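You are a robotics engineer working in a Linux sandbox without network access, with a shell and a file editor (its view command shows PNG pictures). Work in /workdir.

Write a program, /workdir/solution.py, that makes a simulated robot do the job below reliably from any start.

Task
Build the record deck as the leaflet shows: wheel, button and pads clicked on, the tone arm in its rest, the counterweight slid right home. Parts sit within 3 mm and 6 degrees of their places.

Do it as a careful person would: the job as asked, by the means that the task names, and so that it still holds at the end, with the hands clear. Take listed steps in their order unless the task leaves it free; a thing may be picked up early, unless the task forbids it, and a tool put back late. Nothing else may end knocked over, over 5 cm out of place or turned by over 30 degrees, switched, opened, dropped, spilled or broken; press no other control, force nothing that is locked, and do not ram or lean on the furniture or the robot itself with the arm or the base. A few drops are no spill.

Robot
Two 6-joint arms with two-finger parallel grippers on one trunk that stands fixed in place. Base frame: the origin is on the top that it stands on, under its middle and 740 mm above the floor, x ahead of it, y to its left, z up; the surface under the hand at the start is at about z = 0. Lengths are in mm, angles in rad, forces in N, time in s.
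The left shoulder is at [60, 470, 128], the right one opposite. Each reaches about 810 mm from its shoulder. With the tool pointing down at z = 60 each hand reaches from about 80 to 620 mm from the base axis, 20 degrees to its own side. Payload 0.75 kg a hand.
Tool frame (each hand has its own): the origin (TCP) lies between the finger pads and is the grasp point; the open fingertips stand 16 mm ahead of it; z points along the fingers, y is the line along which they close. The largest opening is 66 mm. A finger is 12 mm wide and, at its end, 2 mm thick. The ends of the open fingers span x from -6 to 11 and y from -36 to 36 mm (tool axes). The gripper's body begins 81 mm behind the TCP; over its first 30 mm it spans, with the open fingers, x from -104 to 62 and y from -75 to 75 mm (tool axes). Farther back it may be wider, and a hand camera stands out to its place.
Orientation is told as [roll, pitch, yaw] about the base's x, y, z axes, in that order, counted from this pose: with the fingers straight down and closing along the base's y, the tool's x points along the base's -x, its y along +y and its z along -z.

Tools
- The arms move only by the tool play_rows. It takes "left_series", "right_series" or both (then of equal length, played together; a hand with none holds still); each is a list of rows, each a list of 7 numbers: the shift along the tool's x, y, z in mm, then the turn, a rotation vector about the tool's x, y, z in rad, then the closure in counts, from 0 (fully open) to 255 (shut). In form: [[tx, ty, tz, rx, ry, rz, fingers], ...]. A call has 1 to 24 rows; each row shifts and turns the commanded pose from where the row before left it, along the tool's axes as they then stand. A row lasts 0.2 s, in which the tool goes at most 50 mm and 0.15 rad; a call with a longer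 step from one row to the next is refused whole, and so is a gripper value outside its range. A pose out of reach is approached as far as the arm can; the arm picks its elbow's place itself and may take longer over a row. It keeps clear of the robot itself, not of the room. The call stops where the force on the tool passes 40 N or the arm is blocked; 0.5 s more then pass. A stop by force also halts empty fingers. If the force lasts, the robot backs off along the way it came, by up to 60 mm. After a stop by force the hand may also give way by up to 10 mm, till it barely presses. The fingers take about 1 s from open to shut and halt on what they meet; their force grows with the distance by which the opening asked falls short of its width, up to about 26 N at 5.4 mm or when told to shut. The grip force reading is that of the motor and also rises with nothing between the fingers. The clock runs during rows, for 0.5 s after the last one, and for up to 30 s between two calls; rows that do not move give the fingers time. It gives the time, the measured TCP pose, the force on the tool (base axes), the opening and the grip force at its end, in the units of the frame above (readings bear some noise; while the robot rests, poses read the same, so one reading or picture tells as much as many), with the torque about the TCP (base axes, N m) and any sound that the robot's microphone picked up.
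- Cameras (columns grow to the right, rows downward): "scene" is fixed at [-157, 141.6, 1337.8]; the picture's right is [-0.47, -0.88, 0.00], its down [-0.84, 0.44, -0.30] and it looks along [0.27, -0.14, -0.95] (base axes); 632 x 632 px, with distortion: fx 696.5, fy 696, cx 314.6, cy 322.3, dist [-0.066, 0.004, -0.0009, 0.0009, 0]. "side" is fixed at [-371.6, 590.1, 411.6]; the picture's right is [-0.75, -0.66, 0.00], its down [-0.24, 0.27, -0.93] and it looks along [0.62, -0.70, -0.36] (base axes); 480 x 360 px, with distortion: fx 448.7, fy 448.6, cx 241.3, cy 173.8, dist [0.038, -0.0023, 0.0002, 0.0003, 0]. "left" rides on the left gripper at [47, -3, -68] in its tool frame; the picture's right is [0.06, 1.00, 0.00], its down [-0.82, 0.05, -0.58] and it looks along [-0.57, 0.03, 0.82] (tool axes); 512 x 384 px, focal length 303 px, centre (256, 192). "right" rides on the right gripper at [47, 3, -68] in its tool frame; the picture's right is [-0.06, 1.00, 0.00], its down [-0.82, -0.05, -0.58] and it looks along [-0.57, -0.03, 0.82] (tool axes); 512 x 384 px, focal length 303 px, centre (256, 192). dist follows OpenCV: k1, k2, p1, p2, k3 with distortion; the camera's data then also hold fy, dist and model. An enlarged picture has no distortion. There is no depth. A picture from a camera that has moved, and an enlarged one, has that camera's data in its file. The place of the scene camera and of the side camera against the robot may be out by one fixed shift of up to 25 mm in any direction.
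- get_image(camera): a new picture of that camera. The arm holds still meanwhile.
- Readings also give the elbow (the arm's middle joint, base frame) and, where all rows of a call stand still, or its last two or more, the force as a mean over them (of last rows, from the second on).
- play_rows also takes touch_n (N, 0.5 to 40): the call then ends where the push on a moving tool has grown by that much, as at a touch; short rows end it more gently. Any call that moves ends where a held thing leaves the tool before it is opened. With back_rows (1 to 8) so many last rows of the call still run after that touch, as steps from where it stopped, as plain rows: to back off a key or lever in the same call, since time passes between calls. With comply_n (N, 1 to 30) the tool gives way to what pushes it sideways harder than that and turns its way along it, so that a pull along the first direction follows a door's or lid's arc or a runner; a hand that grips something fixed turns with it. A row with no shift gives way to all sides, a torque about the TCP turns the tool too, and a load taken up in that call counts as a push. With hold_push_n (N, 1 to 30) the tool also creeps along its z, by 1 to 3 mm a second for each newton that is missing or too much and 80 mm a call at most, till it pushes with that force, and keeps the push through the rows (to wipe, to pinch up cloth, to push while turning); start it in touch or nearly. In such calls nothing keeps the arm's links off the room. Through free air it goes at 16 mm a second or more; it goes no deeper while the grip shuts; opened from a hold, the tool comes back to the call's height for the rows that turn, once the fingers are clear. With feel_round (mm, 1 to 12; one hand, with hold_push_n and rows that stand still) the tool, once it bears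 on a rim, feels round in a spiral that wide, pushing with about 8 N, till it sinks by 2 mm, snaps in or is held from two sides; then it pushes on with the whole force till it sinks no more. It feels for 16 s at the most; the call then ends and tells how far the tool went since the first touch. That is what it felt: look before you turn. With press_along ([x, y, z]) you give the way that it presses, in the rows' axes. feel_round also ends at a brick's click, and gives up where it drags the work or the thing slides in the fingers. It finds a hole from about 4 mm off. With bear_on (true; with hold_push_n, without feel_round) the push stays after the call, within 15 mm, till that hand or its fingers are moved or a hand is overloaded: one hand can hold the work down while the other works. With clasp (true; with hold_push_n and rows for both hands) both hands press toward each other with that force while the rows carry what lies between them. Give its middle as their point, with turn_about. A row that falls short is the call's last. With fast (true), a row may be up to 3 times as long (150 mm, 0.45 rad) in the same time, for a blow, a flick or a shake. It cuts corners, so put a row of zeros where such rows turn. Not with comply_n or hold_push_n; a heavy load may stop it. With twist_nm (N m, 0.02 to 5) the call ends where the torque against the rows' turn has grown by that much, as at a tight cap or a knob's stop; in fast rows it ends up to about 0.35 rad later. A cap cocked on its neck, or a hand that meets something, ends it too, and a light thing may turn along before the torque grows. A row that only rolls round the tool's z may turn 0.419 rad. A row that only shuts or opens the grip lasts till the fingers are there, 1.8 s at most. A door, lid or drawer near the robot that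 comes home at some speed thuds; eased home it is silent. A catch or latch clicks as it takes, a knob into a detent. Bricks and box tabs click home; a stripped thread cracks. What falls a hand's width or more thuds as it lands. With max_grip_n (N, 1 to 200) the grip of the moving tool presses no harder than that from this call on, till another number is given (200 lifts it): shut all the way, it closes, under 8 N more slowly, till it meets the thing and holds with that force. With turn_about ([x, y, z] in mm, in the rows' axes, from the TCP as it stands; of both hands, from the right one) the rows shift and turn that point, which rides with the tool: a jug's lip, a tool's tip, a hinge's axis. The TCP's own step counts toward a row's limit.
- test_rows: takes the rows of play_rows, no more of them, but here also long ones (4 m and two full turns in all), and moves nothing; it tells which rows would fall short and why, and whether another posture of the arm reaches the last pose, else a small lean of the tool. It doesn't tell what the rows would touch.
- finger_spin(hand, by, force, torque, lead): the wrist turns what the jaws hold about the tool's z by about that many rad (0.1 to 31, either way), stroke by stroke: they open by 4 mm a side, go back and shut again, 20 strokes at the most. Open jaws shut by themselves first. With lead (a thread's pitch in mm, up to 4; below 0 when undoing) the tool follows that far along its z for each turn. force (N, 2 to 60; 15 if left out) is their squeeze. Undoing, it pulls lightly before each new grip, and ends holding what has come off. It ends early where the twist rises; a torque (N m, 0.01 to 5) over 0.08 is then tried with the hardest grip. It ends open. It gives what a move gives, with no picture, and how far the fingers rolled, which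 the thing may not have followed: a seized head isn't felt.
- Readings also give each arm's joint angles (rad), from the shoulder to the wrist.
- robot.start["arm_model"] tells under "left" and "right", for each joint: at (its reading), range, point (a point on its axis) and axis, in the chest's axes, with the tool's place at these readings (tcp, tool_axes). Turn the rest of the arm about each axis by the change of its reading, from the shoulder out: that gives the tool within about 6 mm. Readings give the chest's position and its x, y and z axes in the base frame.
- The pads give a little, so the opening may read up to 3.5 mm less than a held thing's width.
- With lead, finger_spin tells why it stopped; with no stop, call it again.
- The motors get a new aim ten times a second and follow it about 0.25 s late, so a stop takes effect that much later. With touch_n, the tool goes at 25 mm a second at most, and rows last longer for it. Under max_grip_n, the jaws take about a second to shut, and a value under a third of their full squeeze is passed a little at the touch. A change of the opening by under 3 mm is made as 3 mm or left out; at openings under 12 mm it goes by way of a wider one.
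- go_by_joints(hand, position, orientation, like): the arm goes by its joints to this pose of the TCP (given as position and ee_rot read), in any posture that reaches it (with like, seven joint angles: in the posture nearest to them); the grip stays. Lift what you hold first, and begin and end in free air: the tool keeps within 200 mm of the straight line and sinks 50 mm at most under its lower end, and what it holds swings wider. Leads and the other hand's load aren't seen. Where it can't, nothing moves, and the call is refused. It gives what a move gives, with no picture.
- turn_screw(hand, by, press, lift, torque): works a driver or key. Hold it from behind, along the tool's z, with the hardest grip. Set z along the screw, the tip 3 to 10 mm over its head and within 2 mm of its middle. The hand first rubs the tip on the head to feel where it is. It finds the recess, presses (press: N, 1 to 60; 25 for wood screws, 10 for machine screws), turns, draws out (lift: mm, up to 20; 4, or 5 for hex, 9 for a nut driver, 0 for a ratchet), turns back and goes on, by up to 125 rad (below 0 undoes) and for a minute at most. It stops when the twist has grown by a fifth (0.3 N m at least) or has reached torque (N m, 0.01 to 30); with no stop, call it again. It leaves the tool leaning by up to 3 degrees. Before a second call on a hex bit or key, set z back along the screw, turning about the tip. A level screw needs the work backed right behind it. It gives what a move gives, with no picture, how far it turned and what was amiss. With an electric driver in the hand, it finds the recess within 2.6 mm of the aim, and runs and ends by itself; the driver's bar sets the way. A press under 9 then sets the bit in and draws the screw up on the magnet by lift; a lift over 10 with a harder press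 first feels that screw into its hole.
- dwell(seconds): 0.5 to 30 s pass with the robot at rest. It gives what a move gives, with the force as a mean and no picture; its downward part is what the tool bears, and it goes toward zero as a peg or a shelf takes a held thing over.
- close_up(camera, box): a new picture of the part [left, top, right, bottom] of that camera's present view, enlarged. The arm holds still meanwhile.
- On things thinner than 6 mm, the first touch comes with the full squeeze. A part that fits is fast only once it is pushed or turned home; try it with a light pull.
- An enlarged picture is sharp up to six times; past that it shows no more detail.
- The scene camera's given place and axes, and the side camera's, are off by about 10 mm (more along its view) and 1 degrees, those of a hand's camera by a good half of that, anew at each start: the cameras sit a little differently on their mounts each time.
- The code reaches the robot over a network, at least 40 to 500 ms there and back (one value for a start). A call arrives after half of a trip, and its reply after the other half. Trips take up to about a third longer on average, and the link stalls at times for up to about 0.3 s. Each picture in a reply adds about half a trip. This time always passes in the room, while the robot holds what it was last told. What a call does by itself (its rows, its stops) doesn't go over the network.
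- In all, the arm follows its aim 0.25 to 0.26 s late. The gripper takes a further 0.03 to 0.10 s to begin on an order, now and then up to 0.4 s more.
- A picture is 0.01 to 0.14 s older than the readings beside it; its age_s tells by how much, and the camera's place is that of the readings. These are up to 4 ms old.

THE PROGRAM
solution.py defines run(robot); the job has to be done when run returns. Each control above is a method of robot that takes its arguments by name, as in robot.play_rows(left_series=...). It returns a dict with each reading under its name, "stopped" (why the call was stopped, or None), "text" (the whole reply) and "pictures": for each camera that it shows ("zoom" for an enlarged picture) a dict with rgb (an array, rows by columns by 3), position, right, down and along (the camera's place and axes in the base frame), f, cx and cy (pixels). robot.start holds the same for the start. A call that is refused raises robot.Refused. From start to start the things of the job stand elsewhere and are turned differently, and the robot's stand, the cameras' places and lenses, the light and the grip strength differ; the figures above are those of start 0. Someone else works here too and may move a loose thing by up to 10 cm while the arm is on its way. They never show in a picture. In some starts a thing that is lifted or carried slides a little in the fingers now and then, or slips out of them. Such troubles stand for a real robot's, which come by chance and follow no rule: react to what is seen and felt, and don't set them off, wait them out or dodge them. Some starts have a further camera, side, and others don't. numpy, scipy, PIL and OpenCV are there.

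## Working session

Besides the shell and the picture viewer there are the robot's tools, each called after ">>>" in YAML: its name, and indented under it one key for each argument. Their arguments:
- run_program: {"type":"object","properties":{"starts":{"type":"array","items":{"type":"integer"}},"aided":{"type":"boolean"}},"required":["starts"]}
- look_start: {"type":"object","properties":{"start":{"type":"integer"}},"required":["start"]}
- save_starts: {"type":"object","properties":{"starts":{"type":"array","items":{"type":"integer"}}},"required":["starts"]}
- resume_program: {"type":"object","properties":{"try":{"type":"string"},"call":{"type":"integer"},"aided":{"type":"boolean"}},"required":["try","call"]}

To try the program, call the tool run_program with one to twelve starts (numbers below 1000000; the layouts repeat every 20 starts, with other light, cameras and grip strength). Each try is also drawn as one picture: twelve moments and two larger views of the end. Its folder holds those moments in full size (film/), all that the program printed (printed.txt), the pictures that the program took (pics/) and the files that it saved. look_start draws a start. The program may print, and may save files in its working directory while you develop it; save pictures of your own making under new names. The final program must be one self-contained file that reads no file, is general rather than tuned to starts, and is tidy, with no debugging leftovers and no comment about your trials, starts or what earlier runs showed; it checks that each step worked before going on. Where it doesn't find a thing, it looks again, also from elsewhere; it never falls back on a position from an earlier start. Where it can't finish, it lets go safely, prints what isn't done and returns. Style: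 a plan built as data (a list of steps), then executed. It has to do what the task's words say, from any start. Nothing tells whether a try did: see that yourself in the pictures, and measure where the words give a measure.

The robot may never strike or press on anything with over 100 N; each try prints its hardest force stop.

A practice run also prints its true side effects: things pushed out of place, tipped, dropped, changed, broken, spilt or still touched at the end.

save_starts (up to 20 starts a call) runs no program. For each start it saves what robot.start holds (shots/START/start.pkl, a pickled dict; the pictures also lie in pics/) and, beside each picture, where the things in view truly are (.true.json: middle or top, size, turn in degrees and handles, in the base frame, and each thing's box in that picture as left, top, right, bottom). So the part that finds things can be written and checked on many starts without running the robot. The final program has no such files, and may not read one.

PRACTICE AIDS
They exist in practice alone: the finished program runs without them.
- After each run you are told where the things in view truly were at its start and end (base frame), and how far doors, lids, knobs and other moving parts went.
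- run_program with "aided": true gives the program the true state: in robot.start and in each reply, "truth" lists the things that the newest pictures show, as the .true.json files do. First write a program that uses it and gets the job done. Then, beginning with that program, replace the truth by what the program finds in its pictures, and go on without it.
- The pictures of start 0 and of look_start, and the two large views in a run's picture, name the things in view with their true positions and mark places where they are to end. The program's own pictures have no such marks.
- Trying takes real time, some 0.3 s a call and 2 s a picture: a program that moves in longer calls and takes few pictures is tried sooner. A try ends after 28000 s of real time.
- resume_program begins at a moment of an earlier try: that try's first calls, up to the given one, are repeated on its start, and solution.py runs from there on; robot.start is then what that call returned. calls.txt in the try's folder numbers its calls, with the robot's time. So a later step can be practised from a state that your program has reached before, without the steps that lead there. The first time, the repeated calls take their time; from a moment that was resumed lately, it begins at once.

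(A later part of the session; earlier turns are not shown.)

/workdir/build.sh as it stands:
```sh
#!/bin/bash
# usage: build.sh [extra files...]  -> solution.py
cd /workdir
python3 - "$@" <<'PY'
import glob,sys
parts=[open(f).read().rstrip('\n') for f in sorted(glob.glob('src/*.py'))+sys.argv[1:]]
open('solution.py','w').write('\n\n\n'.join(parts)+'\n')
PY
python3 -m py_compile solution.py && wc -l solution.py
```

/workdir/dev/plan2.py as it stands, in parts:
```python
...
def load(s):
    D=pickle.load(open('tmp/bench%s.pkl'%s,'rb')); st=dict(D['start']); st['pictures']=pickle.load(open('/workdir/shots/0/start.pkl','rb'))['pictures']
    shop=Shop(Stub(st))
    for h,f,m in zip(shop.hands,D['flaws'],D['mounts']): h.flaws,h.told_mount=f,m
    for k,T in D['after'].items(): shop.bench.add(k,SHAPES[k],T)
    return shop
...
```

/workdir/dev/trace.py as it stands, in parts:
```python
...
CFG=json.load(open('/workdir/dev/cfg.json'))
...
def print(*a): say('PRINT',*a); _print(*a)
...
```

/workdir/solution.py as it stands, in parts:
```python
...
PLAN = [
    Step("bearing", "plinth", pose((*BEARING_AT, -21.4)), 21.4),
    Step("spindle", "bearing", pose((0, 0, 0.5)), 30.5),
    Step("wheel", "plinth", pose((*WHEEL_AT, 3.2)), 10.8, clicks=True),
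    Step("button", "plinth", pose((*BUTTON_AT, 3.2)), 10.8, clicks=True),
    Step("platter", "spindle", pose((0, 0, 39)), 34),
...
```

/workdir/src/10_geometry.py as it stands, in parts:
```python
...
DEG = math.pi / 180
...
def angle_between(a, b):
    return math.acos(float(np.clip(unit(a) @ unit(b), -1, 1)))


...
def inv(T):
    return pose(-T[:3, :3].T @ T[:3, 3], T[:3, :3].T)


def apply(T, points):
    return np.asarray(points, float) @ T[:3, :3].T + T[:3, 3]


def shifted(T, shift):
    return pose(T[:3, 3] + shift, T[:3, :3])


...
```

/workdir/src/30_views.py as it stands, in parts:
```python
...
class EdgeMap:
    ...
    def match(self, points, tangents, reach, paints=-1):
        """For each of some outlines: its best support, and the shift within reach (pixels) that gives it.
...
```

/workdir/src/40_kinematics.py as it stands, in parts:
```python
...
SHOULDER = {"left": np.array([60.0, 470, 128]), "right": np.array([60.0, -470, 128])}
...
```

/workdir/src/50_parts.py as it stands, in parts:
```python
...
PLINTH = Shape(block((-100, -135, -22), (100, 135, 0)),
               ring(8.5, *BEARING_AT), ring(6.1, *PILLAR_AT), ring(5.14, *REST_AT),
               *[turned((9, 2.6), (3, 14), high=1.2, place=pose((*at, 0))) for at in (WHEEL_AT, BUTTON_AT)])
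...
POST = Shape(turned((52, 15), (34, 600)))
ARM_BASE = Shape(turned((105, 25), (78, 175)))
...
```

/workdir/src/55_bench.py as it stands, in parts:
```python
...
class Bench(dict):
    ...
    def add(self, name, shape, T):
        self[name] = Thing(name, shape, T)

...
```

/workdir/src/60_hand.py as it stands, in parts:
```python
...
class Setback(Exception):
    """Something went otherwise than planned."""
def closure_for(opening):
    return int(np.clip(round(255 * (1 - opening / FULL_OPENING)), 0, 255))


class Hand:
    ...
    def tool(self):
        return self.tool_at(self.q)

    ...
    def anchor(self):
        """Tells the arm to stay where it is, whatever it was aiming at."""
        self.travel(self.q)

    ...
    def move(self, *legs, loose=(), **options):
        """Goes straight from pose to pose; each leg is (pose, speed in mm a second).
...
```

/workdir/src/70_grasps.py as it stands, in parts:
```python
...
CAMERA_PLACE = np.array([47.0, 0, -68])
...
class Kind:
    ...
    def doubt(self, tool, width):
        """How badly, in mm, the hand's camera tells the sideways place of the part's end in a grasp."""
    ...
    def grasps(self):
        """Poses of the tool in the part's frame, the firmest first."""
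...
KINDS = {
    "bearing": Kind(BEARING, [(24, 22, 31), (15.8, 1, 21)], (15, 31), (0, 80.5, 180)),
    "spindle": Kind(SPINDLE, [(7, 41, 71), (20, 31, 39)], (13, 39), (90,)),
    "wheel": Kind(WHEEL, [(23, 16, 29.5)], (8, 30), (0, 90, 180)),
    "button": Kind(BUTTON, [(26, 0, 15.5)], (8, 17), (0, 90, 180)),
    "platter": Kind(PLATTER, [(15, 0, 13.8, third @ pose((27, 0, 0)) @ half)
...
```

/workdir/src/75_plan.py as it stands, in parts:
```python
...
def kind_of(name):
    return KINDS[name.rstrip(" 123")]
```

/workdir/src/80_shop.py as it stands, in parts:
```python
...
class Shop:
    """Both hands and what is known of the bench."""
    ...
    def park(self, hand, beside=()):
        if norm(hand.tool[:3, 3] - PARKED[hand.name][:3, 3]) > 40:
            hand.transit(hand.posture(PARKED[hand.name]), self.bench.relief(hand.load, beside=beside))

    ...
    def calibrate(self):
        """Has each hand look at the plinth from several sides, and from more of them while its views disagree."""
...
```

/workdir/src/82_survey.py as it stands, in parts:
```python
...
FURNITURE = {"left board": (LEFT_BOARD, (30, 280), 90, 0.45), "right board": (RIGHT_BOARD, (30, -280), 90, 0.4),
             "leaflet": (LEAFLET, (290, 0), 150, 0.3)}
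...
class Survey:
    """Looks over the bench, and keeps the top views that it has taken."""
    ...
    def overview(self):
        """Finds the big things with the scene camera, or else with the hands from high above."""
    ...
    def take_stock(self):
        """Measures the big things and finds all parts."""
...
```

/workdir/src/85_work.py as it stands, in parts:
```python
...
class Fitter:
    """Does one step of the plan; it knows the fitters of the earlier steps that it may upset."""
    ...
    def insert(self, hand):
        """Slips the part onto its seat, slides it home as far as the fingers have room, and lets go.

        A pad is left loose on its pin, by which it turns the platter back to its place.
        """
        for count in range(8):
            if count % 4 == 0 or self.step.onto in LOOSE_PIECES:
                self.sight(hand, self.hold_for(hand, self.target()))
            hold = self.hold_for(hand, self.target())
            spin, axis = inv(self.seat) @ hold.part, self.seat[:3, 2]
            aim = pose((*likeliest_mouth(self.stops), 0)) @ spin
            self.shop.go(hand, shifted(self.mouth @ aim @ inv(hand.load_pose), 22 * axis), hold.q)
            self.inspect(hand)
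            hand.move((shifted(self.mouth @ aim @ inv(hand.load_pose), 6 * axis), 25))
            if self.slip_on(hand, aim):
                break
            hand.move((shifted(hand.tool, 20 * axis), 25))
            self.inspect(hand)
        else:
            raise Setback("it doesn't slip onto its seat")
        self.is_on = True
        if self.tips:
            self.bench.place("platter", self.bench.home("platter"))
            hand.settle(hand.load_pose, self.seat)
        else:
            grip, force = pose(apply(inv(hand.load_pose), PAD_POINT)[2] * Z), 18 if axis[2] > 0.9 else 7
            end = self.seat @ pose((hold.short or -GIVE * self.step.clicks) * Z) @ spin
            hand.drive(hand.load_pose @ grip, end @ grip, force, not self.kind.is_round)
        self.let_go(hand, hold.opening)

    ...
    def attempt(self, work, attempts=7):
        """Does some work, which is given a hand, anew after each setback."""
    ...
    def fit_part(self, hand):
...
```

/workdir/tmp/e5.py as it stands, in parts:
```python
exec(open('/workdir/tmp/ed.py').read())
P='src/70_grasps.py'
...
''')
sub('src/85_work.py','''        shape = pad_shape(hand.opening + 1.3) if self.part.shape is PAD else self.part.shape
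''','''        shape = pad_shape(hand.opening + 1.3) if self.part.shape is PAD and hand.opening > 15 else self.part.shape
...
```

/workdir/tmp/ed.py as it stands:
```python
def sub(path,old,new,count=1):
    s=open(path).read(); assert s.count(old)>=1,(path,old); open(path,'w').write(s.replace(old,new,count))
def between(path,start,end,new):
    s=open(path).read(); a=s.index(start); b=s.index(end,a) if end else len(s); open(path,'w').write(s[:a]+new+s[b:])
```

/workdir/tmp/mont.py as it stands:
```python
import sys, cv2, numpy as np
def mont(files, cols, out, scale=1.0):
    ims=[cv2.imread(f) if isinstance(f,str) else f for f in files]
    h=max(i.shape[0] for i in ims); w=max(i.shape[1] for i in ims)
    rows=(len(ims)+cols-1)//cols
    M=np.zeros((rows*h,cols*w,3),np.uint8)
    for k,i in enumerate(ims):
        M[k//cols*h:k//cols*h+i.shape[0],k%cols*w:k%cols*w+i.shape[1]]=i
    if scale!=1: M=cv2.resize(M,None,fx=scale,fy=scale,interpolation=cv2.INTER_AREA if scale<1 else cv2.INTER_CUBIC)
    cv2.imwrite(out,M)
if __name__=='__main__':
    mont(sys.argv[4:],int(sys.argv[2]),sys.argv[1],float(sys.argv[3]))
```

```bash
cd /workdir; cat dev/svl.py; cat dev/mock.py | head -60; ls runs/042_start131/v04[3-6]*; cat src/70_grasps.py
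```

```text
exec(open('/workdir/dev/lib.py').read()); exec(open('/workdir/dev/world.py').read())
def unpack(d):
    rgb=cv2.imdecode(d['rgb'],1); v=View(dict(rgb=rgb,f=d['f'],cx=d['centre'][0]+.5,cy=d['centre'][1]+.5,position=d['camera'][:3,3],right=d['camera'][:3,0],down=d['camera'][:3,1],along=d['camera'][:3,2]))
    v.covered=np.unpackbits(d['covered'])[:v.covered.size].reshape(v.covered.shape).copy(); return v
SHAPES={'plinth':PLINTH,'post':POST,'left base':ARM_BASE,'right base':ARM_BASE,'unseen':Shape(ANY_PART),**{k:v[0] for k,v in FURNITURE.items()},**{s.part:kind_of(s.part).shape for s in PLAN}}
class Stub:
    Refused=KeyboardInterrupt
    def __init__(s,start): s.start=start
def loadsv(path,when='after'):
    D=pickle.load(open(path if path.endswith('.pkl') else path+'/survey.pkl','rb')); st=dict(D['start']); st['pictures']=pickle.load(open('/workdir/shots/0/start.pkl','rb'))['pictures']
    shop=Shop(Stub(st)); D['views']=[unpack(v) for v in D['views']]
    for h,f,m in zip(shop.hands,D['flaws'],D['mounts']): h.flaws,h.told_mount=f,m
    for k,T in D[when].items(): shop.bench.add(k,SHAPES[k],T)
    return shop,D
def sheet(views,things,out,cols=4,side=384):
    ims=[]
    for v in views:
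        im=draw(v,[(t.shape,t.T) for t in things if t.name not in('unseen','post','left base','right base')],step=1.5); im[v.covered>0]//=3
        k=side/max(im.shape[:2]); im=cv2.resize(im,None,fx=k,fy=k,interpolation=cv2.INTER_AREA); o=np.zeros((side,side,3),np.uint8); o[:im.shape[0],:im.shape[1]]=im[:side,:side]; ims.append(o)
    ims+=[ims[0]*0]*(-len(ims)%cols); cv2.imwrite(out,np.vstack([np.hstack(ims[i:i+cols]) for i in range(0,len(ims),cols)]))
if __name__=='__main__':
    shop,D=loadsv(sys.argv[1]); sheet(D['views'],shop.bench.values(),'tmp/o.png')
    for v in D['views']: print(v.eye.round(),v.size)
# mock.py N... : whole job on a kinematic mock (no vision, no contact); N<20 true layout, else tmp/sv<N>.pkl
import sys; _a=sys.argv[1:]; sys.argv=['x']; exec(open('/workdir/dev/plan2.py').read())
class Mock:
    class Refused(Exception): pass
    def __init__(s,shop):
        s.shop=shop; s.start=shop.robot.start; s.q={h.name:h.q.copy() for h in shop.hands}; s.aim={h.name:h.told for h in shop.hands}; s.open={h.name:66. for h in shop.hands}; s.width=0; s.n=0; s.t=0
    def reply(s,text=''):
        r=dict(stopped=None,text=text); s.n+=1
        for n,q in s.q.items():
            T=chain(n,q)[2]; r.update({n+'_position':T[:3,3],n+'_ee_rot':Rotation.from_matrix(T[:3,:3]@TOOL_DOWN).as_euler('xyz'),n+'_joint angles':np.insert(q*joint_signs(n),2,0),n+'_gripper_width':s.open[n]})
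        return r
    def follow(s,n,near):
        a=joints_at(n,s.aim[n],near); m,h=slack_band(n,s.q[n]); bad=joint_room(a)<.9*DEG or a is near
        s.q[n]=np.clip(s.q[n],a-m-h,a-m+h); return 'out of reach' if bad else ''
    def play_rows(s,**k):
        text=''
        for n in s.q:
            for r in k.get(n+'_series',()):
                assert norm(r[:3])<50.01 and norm(r[3:6])<.1501 and type(r[6]) is int; s.t+=.2
                s.aim[n]=s.aim[n]@pose(r[:3],turn(r[3:6])); text+=s.follow(n,s.q[n]); s.open[n]=max(66*(1-r[6]/255),s.width-1.5 if r[6]==255 else 0)
        return s.reply(text)
    def go_by_joints(s,hand,position,orientation,like):
        s.aim[hand]=pose(position,Rotation.from_euler('xyz',orientation).as_matrix()@TOOL_DOWN); near=np.delete(like,2)*joint_signs(hand); s.q[hand]=s.q[hand]; a=joints_at(hand,s.aim[hand],near); m,h=slack_band(hand,a); s.q[hand]=np.clip(s.q[hand],a-m-h,a-m+h)
        return s.reply()
Hand.look=lambda s,*a:None; Shop.confirm=lambda *a:None; Fitter.inspect=lambda *a,**k:None; Fitter.refit=lambda *a:None; Survey.locate=lambda *a:None
_Y={}
def _so(s,h):
    k=_Y[s]=_Y.get(s,0)+1; s.part.T=s.seat@pose(rotation=turn(Z*.1*(s.step.part=='rest' and k<4))); return 1.5
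Fitter.standing_out=_so
_take=Fitter.take; LOG=[]
def take(s,c): s.shop.robot.width=c.grasp.width; LOG.append('%s:%s%.0f'%(s.step.part[:3],c.hand.name[0],c.cost)); return _take(s,c)
Fitter.take=take
_det=Hand.detour
def det(s,*a): r=_det(s,*a); LOG.append('detour%d'%len(r or ())); return r
Hand.detour=det
_sight=Fitter.sight
def sight(s,h,hold):
    n=s.shop.robot.n; _sight(s,h,hold)
    if n==s.shop.robot.n: LOG.append('NOSIGHT')
Fitter.sight=sight
print0=print
def print(*a): LOG.append('['+' '.join(map(str,a))+']')
for s in map(int,_a):
    shop=loadtrue(s) if s<20 else loadsv('tmp/sv%d.pkl'%s)[0]; B=shop.bench; B.pop('unseen',None); B.add('post',POST,np.eye(4)); del LOG[:]
    for h in shop.hands: B.add(h.name+' base',ARM_BASE,pose(SHOULDER[h.name]*(1,1,0)))
    shop.robot=Mock(shop)
    for h in shop.hands: h.robot=shop.robot
    _Shop=Shop; Shop=lambda r:shop; Survey.overview=Survey.take_stock=lambda s:None; shop.calibrate=lambda:None; t0=time.time()
    run(shop.robot); Shop=_Shop
    print0(s,' '.join(LOG),shop.robot.n,'calls %.0fs'%(time.time()-t0),flush=True)
runs/042_start131/v043_pad2_confirm.jpg
runs/042_start131/v043_pad2_confirm.pkl
runs/042_start131/v044_pad2_inspect.jpg
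runs/042_start131/v044_pad2_inspect.pkl
runs/042_start131/v045_platter_refit.jpg
runs/042_start131/v045_platter_refit.pkl
runs/042_start131/v046_pad2_inspect.jpg
runs/042_start131/v046_pad2_inspect.pkl
# ---------------------------------------------------------------- how the parts can be held

FINGER_MIDDLE, PAD_MIDDLE, PAD_END = 3.7, 3.0, 14.8
LEANS = [sign * angle * DEG for angle in (0, 12, 24, 34, 42, 50, 60, 75, 90, 105, 120, 130, 138, 146, 160, 180)
         for sign in ((1, -1) if 0 < angle < 180 else (1,))]
ANY_TURN = [pose(rotation=turn(Z * k * 15 * DEG)) for k in range(24)]
HALF_TURNS = ANY_TURN[::12]
STEEPEST = 58 * DEG
HOVER = 55.0
CAMERA_PLACE = np.array([47.0, 0, -68])
ROOM_COST = {18: 0.0, 11: 0.2, 7: 0.6, 4: 1.6, 2: 4.5}

Grasp = collections.namedtuple("Grasp", "tool width cost")
Hold = collections.namedtuple("Hold", "cost part q opening short")
Carry = collections.namedtuple("Carry", "cost hand grasp take leave")


class Kind:
    """A kind of part.

    Its grips are (width, from z, to z[, place]) of the lines along which the pads may touch it, its crown is
    (opening, z) for fingertips that press it home, and its rests are the tilts at which it lies on a level top.
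    """

    def __init__(self, shape, grips, crown, rests, is_round=True, two_ended=False):
        self.shape, self.grips, self.crown, self.is_round, self.two_ended = shape, grips, crown, is_round, two_ended
        self.rests = [self.resting(tilt * DEG) for tilt in rests]
        self.turns = ANY_TURN if is_round else ANY_TURN[:1]
        self.middle = (shape.corners.min(axis=0) + shape.corners.max(axis=0)) / 2 * (Z if is_round else 1)
        self.flip = pose(2 * self.middle, turn(Y * math.pi))

    def resting(self, tilt):
        T = pose(rotation=turn(Y * tilt))
        corners = apply(T, self.shape.corners)
        return shifted(T, -np.r_[corners[:, :2].mean(axis=0), corners[:, 2].min()])

    def aliases(self, T):
        """The poses that leave the part as it is at T; the first has its y axis level."""
        if self.is_round and abs(T[2, 2]) < 0.995:
            level = unit(np.cross(Z, T[:3, 2]))
            T = pose(T[:3, 3], np.c_[np.cross(level, T[:3, 2]), level, T[:3, 2]])
        ends = [T, T @ self.flip] if self.two_ended else [T]
        return [end @ spin for end in ends for spin in self.turns]

    def doubt(self, tool, width):
        """How badly, in mm, the hand's camera tells the sideways place of the part's end in a grasp."""
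        eye = apply(tool, CAMERA_PLACE)
        points, tangents = self.shape.outline(eye, 1.5)
        seen = ~fingers(width - 2).hides(apply(inv(tool), points), CAMERA_PLACE)
        pull = np.cross(tangents[seen], unit(points[seen] - eye))
        rows = np.c_[pull, np.cross(points[seen], pull)] / 0.25
        covariance = np.linalg.inv(rows.T @ rows + np.linalg.inv(spread(2, 3 * DEG)))
        return math.sqrt(covariance[0, 0] + covariance[1, 1])

    def grasps(self):
        """Poses of the tool in the part's frame, the firmest first."""
        found, leans = {}, LEANS if len(self.rests) > 1 or abs(self.rests[0][2, 2]) < 0.9 else LEANS[:5]
        for width, low, high, *place in self.grips:
            place = place[0] if place else np.eye(4)
            line = np.outer(np.arange(low + 0.25, high, 0.5), Z)
            skin = np.vstack([solid.skin(step)[0] for solid, step in zip(fingers(width + 1).solids, (2, 2, 4, 4))])
            for lean, bite, level in itertools.product(leans, (3.5, 6, 9, 14), np.linspace(low, high, 7)[1:-1]):
                tool = pose(level * Z, turn(Y * lean) @ TOOL_DOWN) @ pose((-PAD_MIDDLE, 0, bite - PAD_END))
                x, _, z = apply(inv(tool), line).T
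                held = 0.5 * ((abs(x - PAD_MIDDLE) < 5.5) & (z > -8) & (z < PAD_END - 1)).sum()
                tool = place @ tool
                key = (round(lean, 2), *np.round(tool[:3, 3] / 2.5), *np.round(tool[:3, 1]))
                if held >= 5 and key not in found and self.shape.depth(apply(tool, skin)).max() < 0:
                    found[key] = Grasp(tool, width, 36 / min(held, 18) + 2 / bite + 6 * self.doubt(tool, width))
        return sorted([*found.values(), *self.end_grasps()], key=lambda grasp: grasp.cost)

    def end_grasps(self):
        """Grasps of a short round part by its two ends, in which it can be drawn out of a tight spot."""
        length = 2 * self.middle[2]
        return [Grasp(pose(self.middle, turn(X * side * math.pi / 2)) @ pose((-PAD_MIDDLE, 0, bite - PAD_END)),
                      length, 5 + 6 / bite) for side in (1, -1) for bite in (3.5, 6) if self.is_round and length < 35]


KINDS = {
    "bearing": Kind(BEARING, [(24, 22, 31), (15.8, 1, 21)], (15, 31), (0, 80.5, 180)),
    "spindle": Kind(SPINDLE, [(7, 41, 71), (20, 31, 39)], (13, 39), (90,)),
    "wheel": Kind(WHEEL, [(23, 16, 29.5)], (8, 30), (0, 90, 180)),
    "button": Kind(BUTTON, [(26, 0, 15.5)], (8, 17), (0, 90, 180)),
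    "platter": Kind(PLATTER, [(15, 0, 13.8, third @ pose((27, 0, 0)) @ half)
                              for third in THIRDS for half in HALF_TURNS], (22, 14), (0,), is_round=False),
    "pad": Kind(PAD, [(22, 0, 10.5)], (8, 12), (0, 90, 180)),
    "rest": Kind(REST, [(17, 56, 72, half) for half in HALF_TURNS], (12, 72), (90, -90), is_round=False),
    "pillar": Kind(PILLAR, [(18, 30, 60)], (12, 60), (95.4,)),
    "tone arm": Kind(TONE_ARM, [(22, 0, 18.5, half) for half in HALF_TURNS], (8, 20), (0,), is_round=False),
    "weight": Kind(WEIGHT, [(22.8, 0, 12)], None, (0, 90), two_ended=True),
}


def strain(q):
    """A cost for working in a posture that is nearly stretched, nearly singular or near a joint's end."""
    elbow, wrist, room = q[2] / DEG, abs(q[4]) / DEG, joint_room(q) / DEG
    return max(0, 65 - elbow) ** 2 / 150 + max(0, 30 - wrist) / 8 + max(0, 14 - room) / 4


def base_room(hand, q, opening):
    """The margin that the gripper keeps from the zone round its arm's base, into which the robot won't take it."""
    x, y, z = (apply(chain(hand, q)[2], gripper_points(opening)) - SHOULDER[hand] * (1, 1, 0)).T
    way = np.clip(z - 78, np.hypot(x, y) - 117, np.hypot(x, y) - 58).min()
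    return max((margin for margin in Relief.MARGINS if margin <= way), default=0)


class Station:
    """Some poses of a part, at one of which it is to be taken or, given the way out, to be left.

    The hand may let go of it as far as leeway short of its place. Holds like the shunned ones cost more.
    """

    def __init__(self, poses, relief, way_out=None, leeway=0, shunned=()):
        self.poses, self.relief = np.array(poses), relief
        self.way_out, self.leeway, self.shunned = way_out, leeway, shunned

    def offers(self, hands, grasps):
        """The carries that some hands can begin here in some grasps, the cheapest first."""
        holds = ((hand, grasp, self.hold(hand, grasp)) for grasp in grasps for hand in hands)
        return sorted((Carry(grasp.cost + hold.cost, hand, grasp, hold, None) for hand, grasp, hold in holds if hold),
                      key=lambda offer: offer.cost)

    def best_of(self, offers, limit=math.inf):
        """The cheapest of some carries that can end here, under a limit, or None."""
        best = None
        for offer in offers:
            leave = offer.cost < limit and self.hold(offer.hand, offer.grasp, limit - offer.cost)
            if leave:
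                limit = offer.cost + leave.cost
                best = offer._replace(cost=limit, leave=leave)
        return best

    def hold(self, hand, grasp, limit=math.inf):
        """The cheapest way, under a limit, for a hand to have the part here in this grasp, or None."""
        best, leans = None, np.arccos(np.clip(-self.poses[:, 2, :3] @ grasp.tool[:3, 2], -1, 1))
        for part, lean in zip(self.poses[leans < STEEPEST], leans[leans < STEEPEST]):
            best = self.hold_at(hand, grasp, part, (lean / (35 * DEG)) ** 2, best.cost if best else limit) or best
        return best

    def hold_at(self, hand, grasp, part, cost, limit):
        tool, way_out = part @ grasp.tool, self.way_out
        q = hand.posture(tool) if cost < limit else None
        if q is None:
            return None
        cost += strain(q) + 0.1 * abs(q[3]) + 0.05 * abs(q[5])
        cost += 3 * sum(abs(q - other).max() < 20 * DEG for other in self.shunned)
        if way_out is not None:
            cost += max(0, 80 - steering(jacobian(hand.name, q), way_out)[1]) / 12
        if cost >= limit:
            return None
        back = -HOVER * tool[:3, 2]
        ends = [hand.posture(shifted(tool, way), q) for way in (back, 40 * (Z if way_out is None else way_out))]
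        if any(end is None for end in ends) or self.relief.gap(link_points(hand.name, q), 18) < 10:
            return None
        cost += 0.3 * sum(strain(end) for end in ends)
        ways = [0.2 * back, 0.5 * back, back]
        if way_out is None:
            choices = [(grasp.width + extra, 0, price) for extra, price in ((18, 0), (12, 0.4), (8, 1.5))]
        else:
            choices = [(grasp.width + 9, short, 0.25 * short) for short in range(0, int(self.leeway) + 1, 2)]
            ways += [12 * way_out, 30 * way_out]
        best = None
        for opening, short, price in choices:
            if cost + price >= limit:
                break
            points = apply(tool, gripper_points(round(opening))) + (short * way_out if short else 0)
            room = self.relief.room(points, 1.5)
            room = room and min(room, self.relief.room(np.vstack([points + way for way in ways]), 1.5),
                                *(base_room(hand.name, at, round(opening)) for at in (q, ends[0])))
            if room and cost + price + ROOM_COST[room] < limit:
                limit = cost + price + ROOM_COST[room]
                best = Hold(limit, part, q, opening, short)
        return best


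def free_spots(relief, hand, radius, count=2):
    """Level places on the table or the boards with room for a part, the best for this hand first."""
    disc = np.array([r * turn(Z * a)[:, 0] for r in (0, 0.5, 1) for a in np.arange(16) * math.pi / 8])
    rated = []
    for x, y in itertools.product(range(110, 441, 15), range(-480, 481, 15)):
        spot = np.array([x, y, 0.0])
        reach = norm((spot - SHOULDER[hand.name])[:2])
        floor, fringe = (relief.under(spot + radius * disc, margin) for margin in (2, 7))
        if 250 < reach < 480 and floor.max() < 12 and np.ptp(floor) < 2 and np.ptp(fringe) < 2:
            crowd = sum(np.minimum(relief.under(spot + r * disc, 18), 90).mean() for r in (60, 120))
            rated.append((crowd + abs(reach - 360) / 10 + max(0, abs(y) - 400) / 4, x, y, floor.max()))
    spots = []
    for _, *spot in sorted(rated):
        if len(spots) < count and all(norm(other - spot) > 90 for other in spots):
            spots.append(np.array(spot))
    return spots


def stopovers(relief, hand, kind):
    """Poses in which a part could be set down."""
    radius = 6 + max(np.hypot(*apply(rest, kind.shape.corners)[:, :2].T).max() for rest in kind.rests)
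    return [pose(spot, turn(Z * yaw)) @ rest for spot in free_spots(relief, hand, radius) for rest in kind.rests
            for yaw in (np.arange(12) * 30 * DEG if abs(rest[2, 2]) < 0.99 or not kind.is_round else [0])]


def next_carry(hands, kind, source, target):
    """The cheapest carry toward a target, or None, and whether it gets there; if not, it ends at a stopover.

    Where no stopover is known to lead on, any will do that sets the part free.
    """
    takes = source.offers(hands, kind.grasps)
    direct = target.best_of(takes)
    if not takes or (direct and direct.cost < 11):
        return direct, True
    best, limit, leaves = None, direct.cost - 2 if direct else math.inf, target.offers(hands, kind.grasps)
    stops = [kind.aliases(T) for hand in hands for T in stopovers(source.relief, hand, kind)]
    for poses in stops:
        onward = Station(poses, source.relief).best_of(leaves, limit - takes[0].cost)
        first = onward and Station(poses, source.relief, Z, 4).best_of(takes, limit - onward.cost)
        if first:
            best, limit = first, first.cost + onward.cost
    if best is None and direct is None and stops:
        best = Station(np.concatenate(stops), source.relief, Z, 4).best_of(takes[:20])
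    return best or direct, best is None
```

```bash
cd /workdir; python3 - <<'E'
exec(open('/workdir/tmp/ed.py').read())
sub('src/85_work.py','''                break
            hand.move((shifted(hand.tool, 20 * axis), 25))
''','''                break
            self.stops += [aim[:3, 3]] * (self.tips and count > 0)
            hand.move((shifted(hand.tool, 20 * axis), 25))
''')
E
cat > dev/exp_resume.py <<'E'
SHAPES={'plinth':PLINTH,'post':POST,'left base':ARM_BASE,'right base':ARM_BASE,**{k:v[0] for k,v in FURNITURE.items()},**{s.part:kind_of(s.part).shape for s in PLAN}}
def restored(robot,path,upto):
    robot.start=dict(robot.start,pictures={n:robot.get_image(camera=n)["pictures"][n] for n in SHOULDER})
    D=pickle.load(open(path,'rb')); shop=Shop(robot)
    for h,f,m in zip(shop.hands,D['flaws'],D['mounts']): h.flaws,h.told_mount=f,m
    for k,T in D['after'].items():
        if k!='unseen': shop.bench.add(k,SHAPES[k],T)
    fitters={}
    for step in PLAN:
        f=fitters[step.part]=Fitter(shop,step,[fitters[n] for n in step.upsets])
        if step.part==upto: return shop,fitters,f
        f.part.T=f.seat; f.is_on=f.clicked=True; f.presses=1; shop.bench.seated[step.part]=step
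def experiment(robot):
    shop,fitters,f=restored(robot,CFG['state'],CFG['upto'])
    if CFG['upto'].startswith('pad'):
        h=shop.hands[0]; h.closure=255; d=pickle.load(open(CFG['held'],'rb')); h.load=f.part; h.load_pose=inv(d[-1])@d[-2][0]
        for x in shop.hands: x.anchor()
        f.attempt(lambda hand:f.fit_part(hand or h))
    else:
        h=shop.hands[1]; h.closure=closure_for(h.opening); f.is_on=True; f.part.T=f.seat; f.presses=1
        first=[1]
        def work(hand):
            if first: first.pop(); raise Setback('injected')
            f.fit_part(hand)
        f.attempt(work)
        for name,g in fitters.items():
            if name in('rest','tone arm','weight'): g.attempt(g.review)
    for h in shop.hands: shop.park(h)
E
echo '{"pkl":1,"attempts":6,"state":"/workdir/runs/042_start131/survey.pkl","upto":"pad 2","held":"/workdir/runs/042_start131/v044_pad2_inspect.pkl"}' > dev/cfg.json; ./build.sh dev/trace.py dev/exp_resume.py; sed -n 378,386p runs/042_start131/calls.txt
```

```text
2636 solution.py
378 622.8 s play_rows
379 623.6 s play_rows
380 625.4 s play_rows
381 626.9 s play_rows
382 627.0 s close_up
383 629.4 s play_rows
384 631.6 s go_by_joints
385 631.7 s get_image
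386 631.8 s close_up
```

>>> resume_program:
  try: "042_start131"
  call: 382

```text
start 131: the program ran to its end; ended at 1062 s after 298 calls; force stops 0; side effects: none; picture: runs/054_start131/film.png
truly, at the start (base frame, mm): brass bearing middle [200.0, -235.0, 24.0], turned -90.0 degrees; platter spindle middle [278.0, -239.0, 45.0], turned -123.0 degrees; spoked platter middle [345.0, 247.0, 31.0], turned -90.0 degrees; arm pillar middle [382.0, -181.0, 11.0], turned -81.0 degrees; arm rest middle [395.0, -235.0, 44.0], turned -90.0 degrees; silver tone arm middle [306.0, -375.0, 30.0], turned -90.0 degrees; counterweight middle [398.0, -301.0, 19.0], turned 2.0 degrees; drive wheel middle [154.0, -255.0, 14.0], turned -173.0 degrees; cream start button middle [339.0, -310.0, 17.0], turned -98.0 degrees; red record pad middle [159.0, 309.0, 11.0], turned -66.0 degrees; red record pad middle [168.0, 254.0, 14.0], turned -177.0 degrees; red record pad middle [172.0, 156.0, 14.0], turned -32.0 degrees; record deck plinth middle [270.0, -30.0, 26.0], turned -90.0 degrees; parts board middle [300.0, -310.0, 17.0], turned -90.0 degrees; leaflet middle [563.0, -32.0, 133.0], turned -90.0 degrees; parts board middle [305.0, 247.0, 14.0], turned -90.0 degrees
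truly, at the end (base frame, mm): brass bearing middle [270.0, 5.0, 32.0], turned -78.0 degrees; platter spindle middle [270.0, 5.0, 52.0], turned -122.0 degrees; spoked platter middle [270.0, 5.0, 66.0], turned -88.0 degrees; arm pillar middle [382.0, -181.0, 11.0], turned -81.0 degrees; arm rest middle [395.0, -235.0, 44.0], turned -90.0 degrees; silver tone arm middle [306.0, -375.0, 30.0], turned -90.0 degrees; counterweight middle [398.0, -301.0, 20.0], turned 3.0 degrees; drive wheel middle [341.0, 76.0, 56.0], turned -62.0 degrees; cream start button middle [191.0, -86.0, 50.0], turned -31.0 degrees; red record pad middle [244.0, -44.0, 76.0], turned 5.0 degrees; red record pad middle [168.0, 253.0, 14.0], turned -177.0 degrees; red record pad middle [326.0, 6.0, 75.0], turned -159.0 degrees; parts board middle [300.0, -310.0, 17.0], turned -90.0 degrees; parts board middle [305.0, 247.0, 14.0], turned -90.0 degrees
pad 2: it doesn't slip onto its seat
```

```bash
cd /workdir; grep -v "^ *inspect\|^ *refit" runs/054_start131/log.txt | cut -c1-200 | head -60
```

```text
== pad 2 <lambda> clock 628.1 cpu 1
 settle #13  (0.3 -0.8 8.5) (-0.2 -0.1 9.1) 
slip_on #17  False (2.6 0.8 2.3) (1.6 0.7 0.4) F(-0.8 0.3 -0.5) 
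 settle #29  (-0.8 0.3 6.5) (-0.3 0.3 6.3) 
slip_on #32  False (1.8 0.5 0.3) F(-2.1 2.6 -1.0) 
 settle #44  (0.1 -1.3 6.2) (0.3 -0.1 5.6) 
slip_on #47  False (3.8 0.0 0.5) F(-0.7 1.7 0.1) 
 settle #59  (-0.1 0.9 6.4) (0.7 0.2 6.3) (-0.1 0.0 7.0) 
slip_on #65  False (2.7 -0.6 2.1) (1.4 -0.2 0.7) F(0.1 -3.1 1.9) 
 settle #78  (0.7 0.0 5.2) (0.4 -0.1 5.6) (-0.3 0.2 6.8) 
slip_on #84  False (1.8 0.9 1.3) (0.9 1.2 0.5) F(-2.2 1.2 -0.1) 
 settle #97  (-0.5 -0.5 6.9) (0.1 -0.7 6.7) (0.1 -0.4 6.6) 
slip_on #103  False (3.2 -0.1 1.0) (2.2 0.4 -0.6) F(0.1 -0.7 1.2) 
 settle #118  (0.3 0.9 6.4) (-0.3 -0.4 7.8) (0.1 -0.4 7.8) (-0.4 -0.3 8.3) (0.1 -0.3 8.1) 
slip_on #124  False (2.6 1.0 1.7) (1.8 1.1 0.4) F(-1.7 -1.4 2.2) 
 settle #140  (-0.3 1.2 7.4) (0.2 -0.4 7.3) (-0.3 -0.4 7.7) (0.4 -0.2 7.1) (0.1 0.9 7.0) (-0.2 -0.1 7.6) 
slip_on #143  False (3.6 1.0 0.8) F(0.6 -1.8 -0.2) 
PRINT pad 2: it doesn't slip onto its seat
back_off #149   
 settle #163  (0.3 -0.3 5.5) (-0.4 0.2 6.0) (0.9 0.1 5.4) (-0.1 0.5 6.2) (-0.3 0.5 6.7) (-0.5 -1.5 7.5) 
slip_on #169  False (2.7 -1.1 0.8) (1.7 -0.9 -0.5) F(0.5 -3.8 0.7) 
 settle #181  (-0.2 0.7 6.0) (-0.0 -0.1 5.8) 
slip_on #187  False (2.7 0.1 1.2) (1.8 -0.5 -0.1) F(2.0 -5.9 1.7) 
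 settle #202  (0.2 0.6 3.1) (-0.5 -0.6 3.5) (-0.4 0.9 3.6) (0.8 -0.2 2.6) (-0.1 0.0 3.7) 
slip_on #205  False (3.6 0.8 0.9) F(-3.2 2.7 -0.9) 
 settle #218  (0.5 -0.9 6.0) (-0.5 0.0 6.9) (0.2 0.0 6.6) 
slip_on #221  False (3.7 1.5 0.6) F(1.0 -0.6 0.3) 
 settle #237  (-0.4 -0.1 5.5) (0.5 -0.0 5.0) (-0.5 0.7 5.8) (-0.4 -0.4 5.2) (-0.2 1.5 5.1) (0.8 -0.2 5.2) 
slip_on #240  False (3.6 0.2 0.6) F(-0.8 0.2 -1.1) 
 settle #251  (-0.1 -0.1 4.5) 
slip_on #257  True (1.9 2.1 -2.4) (2.3 1.4 -5.3) F(0.2 -1.6 0.0) 
settle #261  (1.1 -0.2 -0.5) (0.8 -0.2 -0.4) (0.7 0.0 -0.1) (0.3 0.1 0.1) 
let go at (0.3 0.1 0.1) rot(2.1 -0.9 158.5) F(1.1 -2.1 0.1)
standing_out #265 s0.72 d(0.3 -0.1 1.7 -0.1 0.2 0.0) v86 1.7 
 approach #268  left cost 1.0 q(-45.4 20.7 94.7 -30.8 61.7 -87.8) 
 settle #272  (1.3 -0.5 4.3) (0.8 -0.7 4.9) (0.6 0.2 5.0) (0.2 -0.0 5.2) 
 drive #274  (-0.1 0.2 2.3) (-0.4 0.5 -1.4) F(-1.8 1.4 -1.2) 
  approach #278  right cost 0.1 q(66.5 22.0 84.2 2.1 72.5 -126.4) 
  settle #284  (-0.4 -0.4 6.5) (-0.3 0.4 6.6) (0.1 0.7 6.9) (-0.1 -0.6 7.3) (-0.1 -0.5 7.5) (-0.3 -0.1 7.9) 
   # 289 play_rows | heard: snap
  drive #289  (-0.1 0.5 20.2) (0.2 0.2 19.5)3 (1.0 0.3 17.4)6 (1.1 0.3 16.5)6 (1.4 0.7 15.2)10 F(-0.6 -3.0 10.9) 
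 press #290   
 drive #291   F(-0.1 -0.4 1.1) 
 face #295   
press_braced #295   
standing_out #297 s0.72 d(-0.2 0.4 -0.3 0.0 0.0 -0.0) v88 -0.3 
calls 298 real 885.4129655361176 cpu 86.140642878 MB 175
```

```bash
cd /workdir; cat > tmp/padstat.py <<'E'
import glob,re,collections
S=collections.defaultdict(list)
for f in sorted(glob.glob('runs/0[34]*_start*/log.txt')):
    part=None; key=None; n=0
    for l in open(f):
        m=re.match(r'== (.*) fit_part',l)
        if m: part=m.group(1); key=None
        if l.startswith('== ') and 'review' in l: part=None
        if not part or not part.startswith('pad'): continue
        m=re.match(r'take #\d+\s+(\w+) cost (\S+) lean (\d+) w(\d+).*tool\((\S+) (\S+) (\S+)\)',l)
        if m:
            if key and n: S[key].append('%dF'%n)
            key=(int(m.group(3)),m.group(5),m.group(7)); n=0
        m=re.match(r'slip_on #\d+\s+(\w+)',l)
        if m and key:
            n+=1
            if m.group(1)=='True': S[key].append(str(n)); n=0
for k in sorted(S): print(k,' '.join(S[k]))
E
python3 tmp/padstat.py; python3 - <<'E'
exec(open('/workdir/dev/lib.py').read())
for g in KINDS['pad'].grasps[:24]:
    eye=apply(g.tool,CAMERA_PLACE); print('%.1f'%g.cost,'lean %.0f'%(np.arctan2(-g.tool[0,2],-g.tool[2,2])/DEG),g.tool[:3,3].round(1),'view %.0f'%(angle_between(eye-6*Z,Z)/DEG),'doubt %.2f'%KINDS['pad'].doubt(g.tool,22))
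E
```

```text
(0, '3.0', '14.8') 1 1
(0, '3.0', '16.6') 1 1 1 1 1 1 1 1 1 4 1 1 1 1 1 1 1 1 1 1 2 2 2 1 1 1 1 1 1
(12, '0.6', '16.9') 6 3
(12, '5.3', '17.4') 1 3 1 1 1 2 1 1 1 1 1 1 1 1 1 1 1 1 1 1 1 1 1 1 1 1 1 1 1 1 1 1 1 1 1 1 2 1 2 2 1 1 1 1 1 1
(24, '-1.9', '16.8') 1
(34, '7.4', '14.4') 16F
(42, '9.8', '15.1') 1
4.1 lean -138 [-2.8  0.   4.9] view 171 doubt 0.08
4.1 lean -138 [-2.8  0.   6.7] view 171 doubt 0.09
4.1 lean -160 [-3.1  0.   2. ] view 168 doubt 0.09
4.1 lean -160 [-3.1  0.   3.8] view 168 doubt 0.09
4.1 lean -160 [-3.1  0.   7.3] view 167 doubt 0.09
4.1 lean -160 [-3.1  0.   9. ] view 167 doubt 0.09
4.1 lean -130 [-2.5  0.   7. ] view 163 doubt 0.10
4.1 lean -130 [-2.5  0.   8.8] view 162 doubt 0.10
4.1 lean -130 [-2.5  0.   5.3] view 163 doubt 0.10
4.2 lean -146 [-2.9  0.   2.8] view 179 doubt 0.10
4.2 lean -146 [-2.9  0.   4.5] view 179 doubt 0.10
4.2 lean -160 [-4.8  0.   4.3] view 169 doubt 0.09
4.2 lean -138 [-6.1  0.   2.9] view 169 doubt 0.09
4.2 lean -138 [-6.1  0.   4.7] view 169 doubt 0.09
4.2 lean -146 [-2.9  0.   6.3] view 179 doubt 0.10
4.2 lean -146 [-2.9  0.   9.8] view 179 doubt 0.10
4.2 lean -146 [-5.7  0.  -1.4] view 177 doubt 0.09
4.2 lean -146 [-5.7  0.   0.4] view 177 doubt 0.09
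4.2 lean -146 [-5.7  0.   2.1] view 177 doubt 0.10
4.2 lean -146 [-5.7  0.   3.9] view 177 doubt 0.10
4.3 lean -138 [-2.8  0.   3.2] view 171 doubt 0.08
4.3 lean -138 [-2.8  0.  10.2] view 170 doubt 0.09
4.3 lean -160 [-5.8  0.  -0.2] view 170 doubt 0.09
4.3 lean -160 [-5.8  0.   1.5] view 170 doubt 0.09
```

```bash
cd /workdir; P=runs/042_start131; python3 tmp/mont.py tmp/m131.png 4 0.75 $P/v043_pad2_confirm.jpg $P/v044_pad2_inspect.jpg $P/v046_pad2_inspect.jpg $P/v047_pad2_inspect.jpg $P/v053_pad2_inspect.jpg $P/v137_pad2_inspect.jpg $P/v139_pad2_inspect.jpg $P/v140_pad2_inspect.jpg; grep -n "def pad_shape" -A16 src/50_parts.py
```

```text
25:def pad_shape(width):
26-    """A rubber pad, squashed to a width."""
27-    return Shape(turned((11, 12.1), high=1.5, rims=[(3.2, 0)], place=np.diag([1, min(1, width / 22), 1, 1]), paint=RED))
28-
29-
30-BEARING_AT, PILLAR_AT, REST_AT = (0, 35), (45, -95), (-35, -95)
31-WHEEL_AT, BUTTON_AT = (71.6, 106.7), (-79.15, -56)
32-DECK_HEIGHT = 38.0
33-THIRDS = [pose(rotation=turn(Z * k * 120 * DEG)) for k in range(3)]
34-
35-PLINTH = Shape(block((-100, -135, -22), (100, 135, 0)),
36-               ring(8.5, *BEARING_AT), ring(6.1, *PILLAR_AT), ring(5.14, *REST_AT),
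37-               *[turned((9, 2.6), (3, 14), high=1.2, place=pose((*at, 0))) for at in (WHEEL_AT, BUTTON_AT)])
38-BEARING = Shape(turned((7.9, 22), (12, 31), low=0.8, rims=[(5.35, 31), (4.2, 29.8), (4.2, 0)], bore=4.1, paint=BRASS))
39-SPINDLE = Shape(turned((4, 31), (10, 39), (3.5, 73), low=0.8, high=1.7, paint=STEEL))
40-WHEEL = Shape(turned((7, 16), rims=[(3.2, 0)], paint=BRASS), turned((11.5, 30), start=16, high=0.8, paint=BLACK))
41-BUTTON = Shape(turned((13, 17), high=1.5, rims=[(3.2, 0)], paint=CREAM))
```

View /workdir/tmp/m131.png

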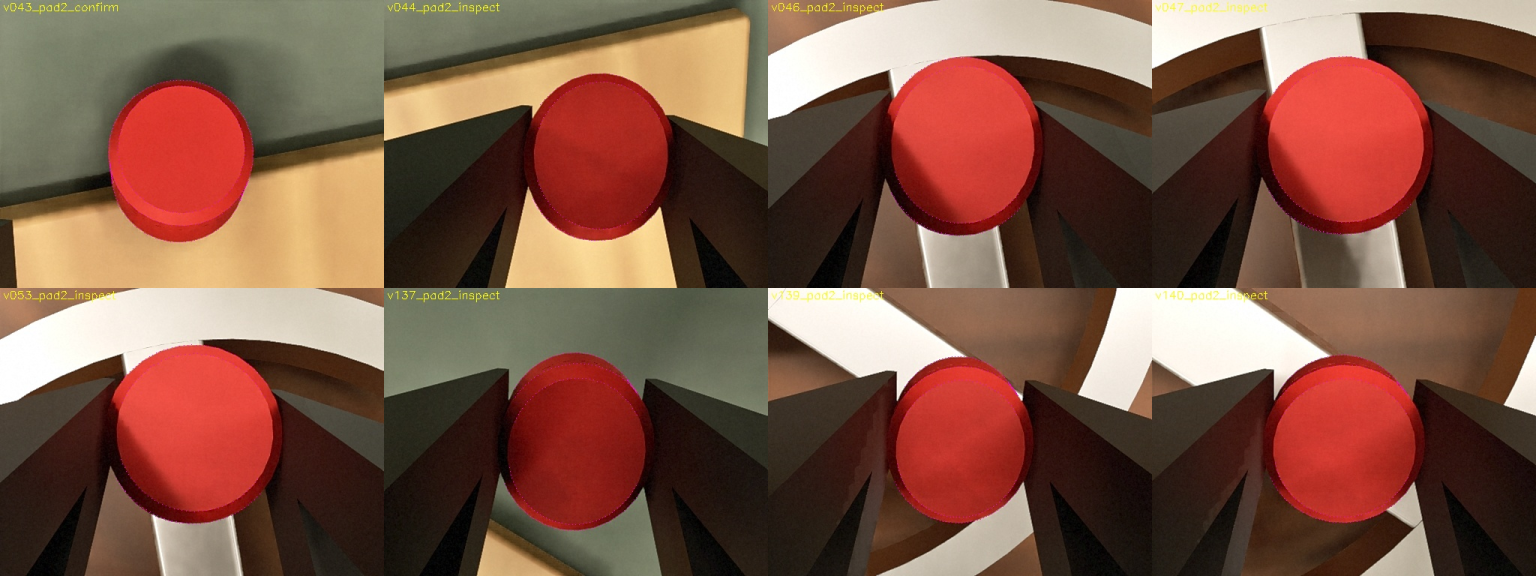

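```bash
cd /workdir; python3 - <<'E'
exec(open('/workdir/tmp/ed.py').read())
sub('src/85_work.py','''            self.stops += [aim[:3, 3]] * (self.tips and count > 0)
''','')
sub('src/85_work.py','''        for count in range(8):
            if count % 4 == 0''','''        for count in range(4 if self.tips else 8):
            if count % 4 == 0''')
E
cat > dev/exp_survey.py <<'E'
def experiment(robot):
    shop=Shop(robot); s=Survey(shop); s.overview(); shop.calibrate(); s.take_stock()
E
echo '{"pkl":0,"attempts":6}' > dev/cfg.json; ./build.sh dev/trace.py dev/exp_survey.py
```

```text
2609 solution.py
```

>>> run_program:
  starts: [203]

```text
start 203: the program ran to its end; ended at 125 s after 87 calls; force stops 0; side effects: none; picture: runs/055_start203/film.png
truly, at the start (base frame, mm): brass bearing middle [161.0, -234.0, 24.0], turned -69.0 degrees; platter spindle middle [417.0, -277.0, 45.0], turned -101.0 degrees; spoked platter middle [340.0, 250.0, 31.0], turned -90.0 degrees; arm pillar middle [321.0, -177.0, 36.0], turned -49.0 degrees; arm rest middle [395.0, -235.0, 44.0], turned -90.0 degrees; silver tone arm middle [306.0, -375.0, 30.0], turned -90.0 degrees; counterweight middle [345.0, -258.0, 19.0], turned 86.0 degrees; drive wheel middle [151.0, -297.0, 14.0], turned -169.0 degrees; cream start button middle [297.0, -258.0, 17.0], turned -128.0 degrees; red record pad middle [221.0, 353.0, 14.0], turned -105.0 degrees; red record pad middle [200.0, 215.0, 14.0], turned -141.0 degrees; red record pad middle [164.0, 162.0, 14.0], turned -161.0 degrees; record deck plinth middle [270.0, -30.0, 26.0], turned -90.0 degrees; leaflet middle [560.0, -30.0, 133.0], turned -90.0 degrees; parts board middle [300.0, -310.0, 17.0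], turned -90.0 degrees; parts board middle [300.0, 250.0, 14.0], turned -90.0 degrees
truly, at the end (base frame, mm): brass bearing middle [161.0, -234.0, 24.0], turned -69.0 degrees; platter spindle middle [417.0, -277.0, 45.0], turned -101.0 degrees; spoked platter middle [340.0, 250.0, 31.0], turned -90.0 degrees; arm pillar middle [321.0, -177.0, 36.0], turned -49.0 degrees; arm rest middle [395.0, -235.0, 44.0], turned -90.0 degrees; silver tone arm middle [306.0, -375.0, 30.0], turned -90.0 degrees; counterweight middle [345.0, -258.0, 19.0], turned 86.0 degrees; drive wheel middle [151.0, -297.0, 14.0], turned -169.0 degrees; cream start button middle [297.0, -258.0, 17.0], turned -128.0 degrees; red record pad middle [221.0, 353.0, 14.0], turned -105.0 degrees; red record pad middle [200.0, 215.0, 14.0], turned -141.0 degrees; red record pad middle [164.0, 162.0, 14.0], turned -161.0 degrees; parts board middle [300.0, -310.0, 17.0], turned -90.0 degrees; parts board middle [300.0, 250.0, 14.0], turned -90.0 degrees; record deck plinth middle [270.0, -30.0, 26.0], turned -90.0 degrees
```

```bash
cd /workdir; echo '{"pkl":1,"attempts":6,"state":"/workdir/runs/055_start203/survey.pkl","upto":"weight"}' > dev/cfg.json; ./build.sh dev/trace.py dev/exp_resume.py
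```

```text
2635 solution.py
```

>>> resume_program:
  try: "046_start203"
  call: 587

```text
start 203: the program ran to its end; ended at 4064 s after 1993 calls; force stops 1, the hardest at 42 N; side effects: none; picture: runs/056_start203/film.png
truly, at the start (base frame, mm): brass bearing middle [161.0, -234.0, 24.0], turned -69.0 degrees; platter spindle middle [417.0, -277.0, 45.0], turned -101.0 degrees; spoked platter middle [340.0, 250.0, 31.0], turned -90.0 degrees; arm pillar middle [321.0, -177.0, 36.0], turned -49.0 degrees; arm rest middle [395.0, -235.0, 44.0], turned -90.0 degrees; silver tone arm middle [306.0, -375.0, 30.0], turned -90.0 degrees; counterweight middle [345.0, -258.0, 19.0], turned 86.0 degrees; drive wheel middle [151.0, -297.0, 14.0], turned -169.0 degrees; cream start button middle [297.0, -258.0, 17.0], turned -128.0 degrees; red record pad middle [221.0, 353.0, 14.0], turned -105.0 degrees; red record pad middle [200.0, 215.0, 14.0], turned -141.0 degrees; red record pad middle [164.0, 162.0, 14.0], turned -161.0 degrees; record deck plinth middle [270.0, -30.0, 26.0], turned -90.0 degrees; leaflet middle [560.0, -30.0, 133.0], turned -90.0 degrees; parts board middle [300.0, -310.0, 17.0], turned -90.0 degrees; parts board middle [300.0, 250.0, 14.0], turned -90.0 degrees
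truly, at the end (base frame, mm): brass bearing middle [270.0, 5.0, 32.0], turned -62.0 degrees; platter spindle middle [270.0, 6.0, 52.0], turned 2.0 degrees; spoked platter middle [270.0, 6.0, 66.0], turned -92.0 degrees; arm pillar middle [314.0, -126.0, 53.0], turned -74.0 degrees; arm rest middle [409.0, -387.0, 44.0], turned -76.0 degrees; silver tone arm middle [269.0, -157.0, 77.0], turned -56.0 degrees; counterweight middle [327.0, -118.0, 88.0], turned 122.0 degrees; drive wheel middle [341.0, 76.0, 56.0], turned -96.0 degrees; cream start button middle [191.0, -86.0, 50.0], turned -52.0 degrees; red record pad middle [243.0, 55.0, 75.0], turned -175.0 degrees; red record pad middle [241.0, -42.0, 75.0], turned -26.0 degrees; red record pad middle [326.0, 4.0, 75.0], turned 11.0 degrees; parts board middle [300.0, -311.0, 17.0], turned -90.0 degrees; leaflet middle [562.0, -30.0, 133.0], turned -90.0 degrees; record deck plinth middle [270.0, -30.0, 26.0], turned -90.0 degrees; parts board middle [300.0, 250.0, 14.0], turned -90.0 degrees
weight: injected
weight: it isn't on its seat
tone arm: it isn't on its seat
tone arm: it isn't found
tone arm: it isn't found
tone arm: it isn't found
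tone arm: it isn't found
tone arm: it isn't found
weight: the tone arm can't be put in its place
rest: it isn't on its seat
rest: it isn't found
rest: it isn't found
rest: it isn't found
rest: it isn't found
rest: it isn't found
weight: the rest can't be put in its place
rest: the right arm has no clear way
rest: the right arm has no clear way
rest: the right arm has no clear way
rest: the right arm has no clear way
rest: the right arm has no clear way
rest: the right arm has no clear way
weight: the rest can't be put in its place
rest: the right arm has no clear way
rest: the right arm has no clear way
rest: the right arm has no clear way
rest: the right arm has no clear way
rest: the right arm has no clear way
rest: the right arm has no clear way
weight: the rest can't be put in its place
FAILED                                                                                         ~~~~^^^^^^^^^^^^^^^^^^^^^^^^^^^^^^^^^^^^^
  File "solution.py", line 2440, in attempt
    raise Setback(f"the {self.step.part} can't be put in its place")
<run_path>.Setback: the weight can't be put in its place
```

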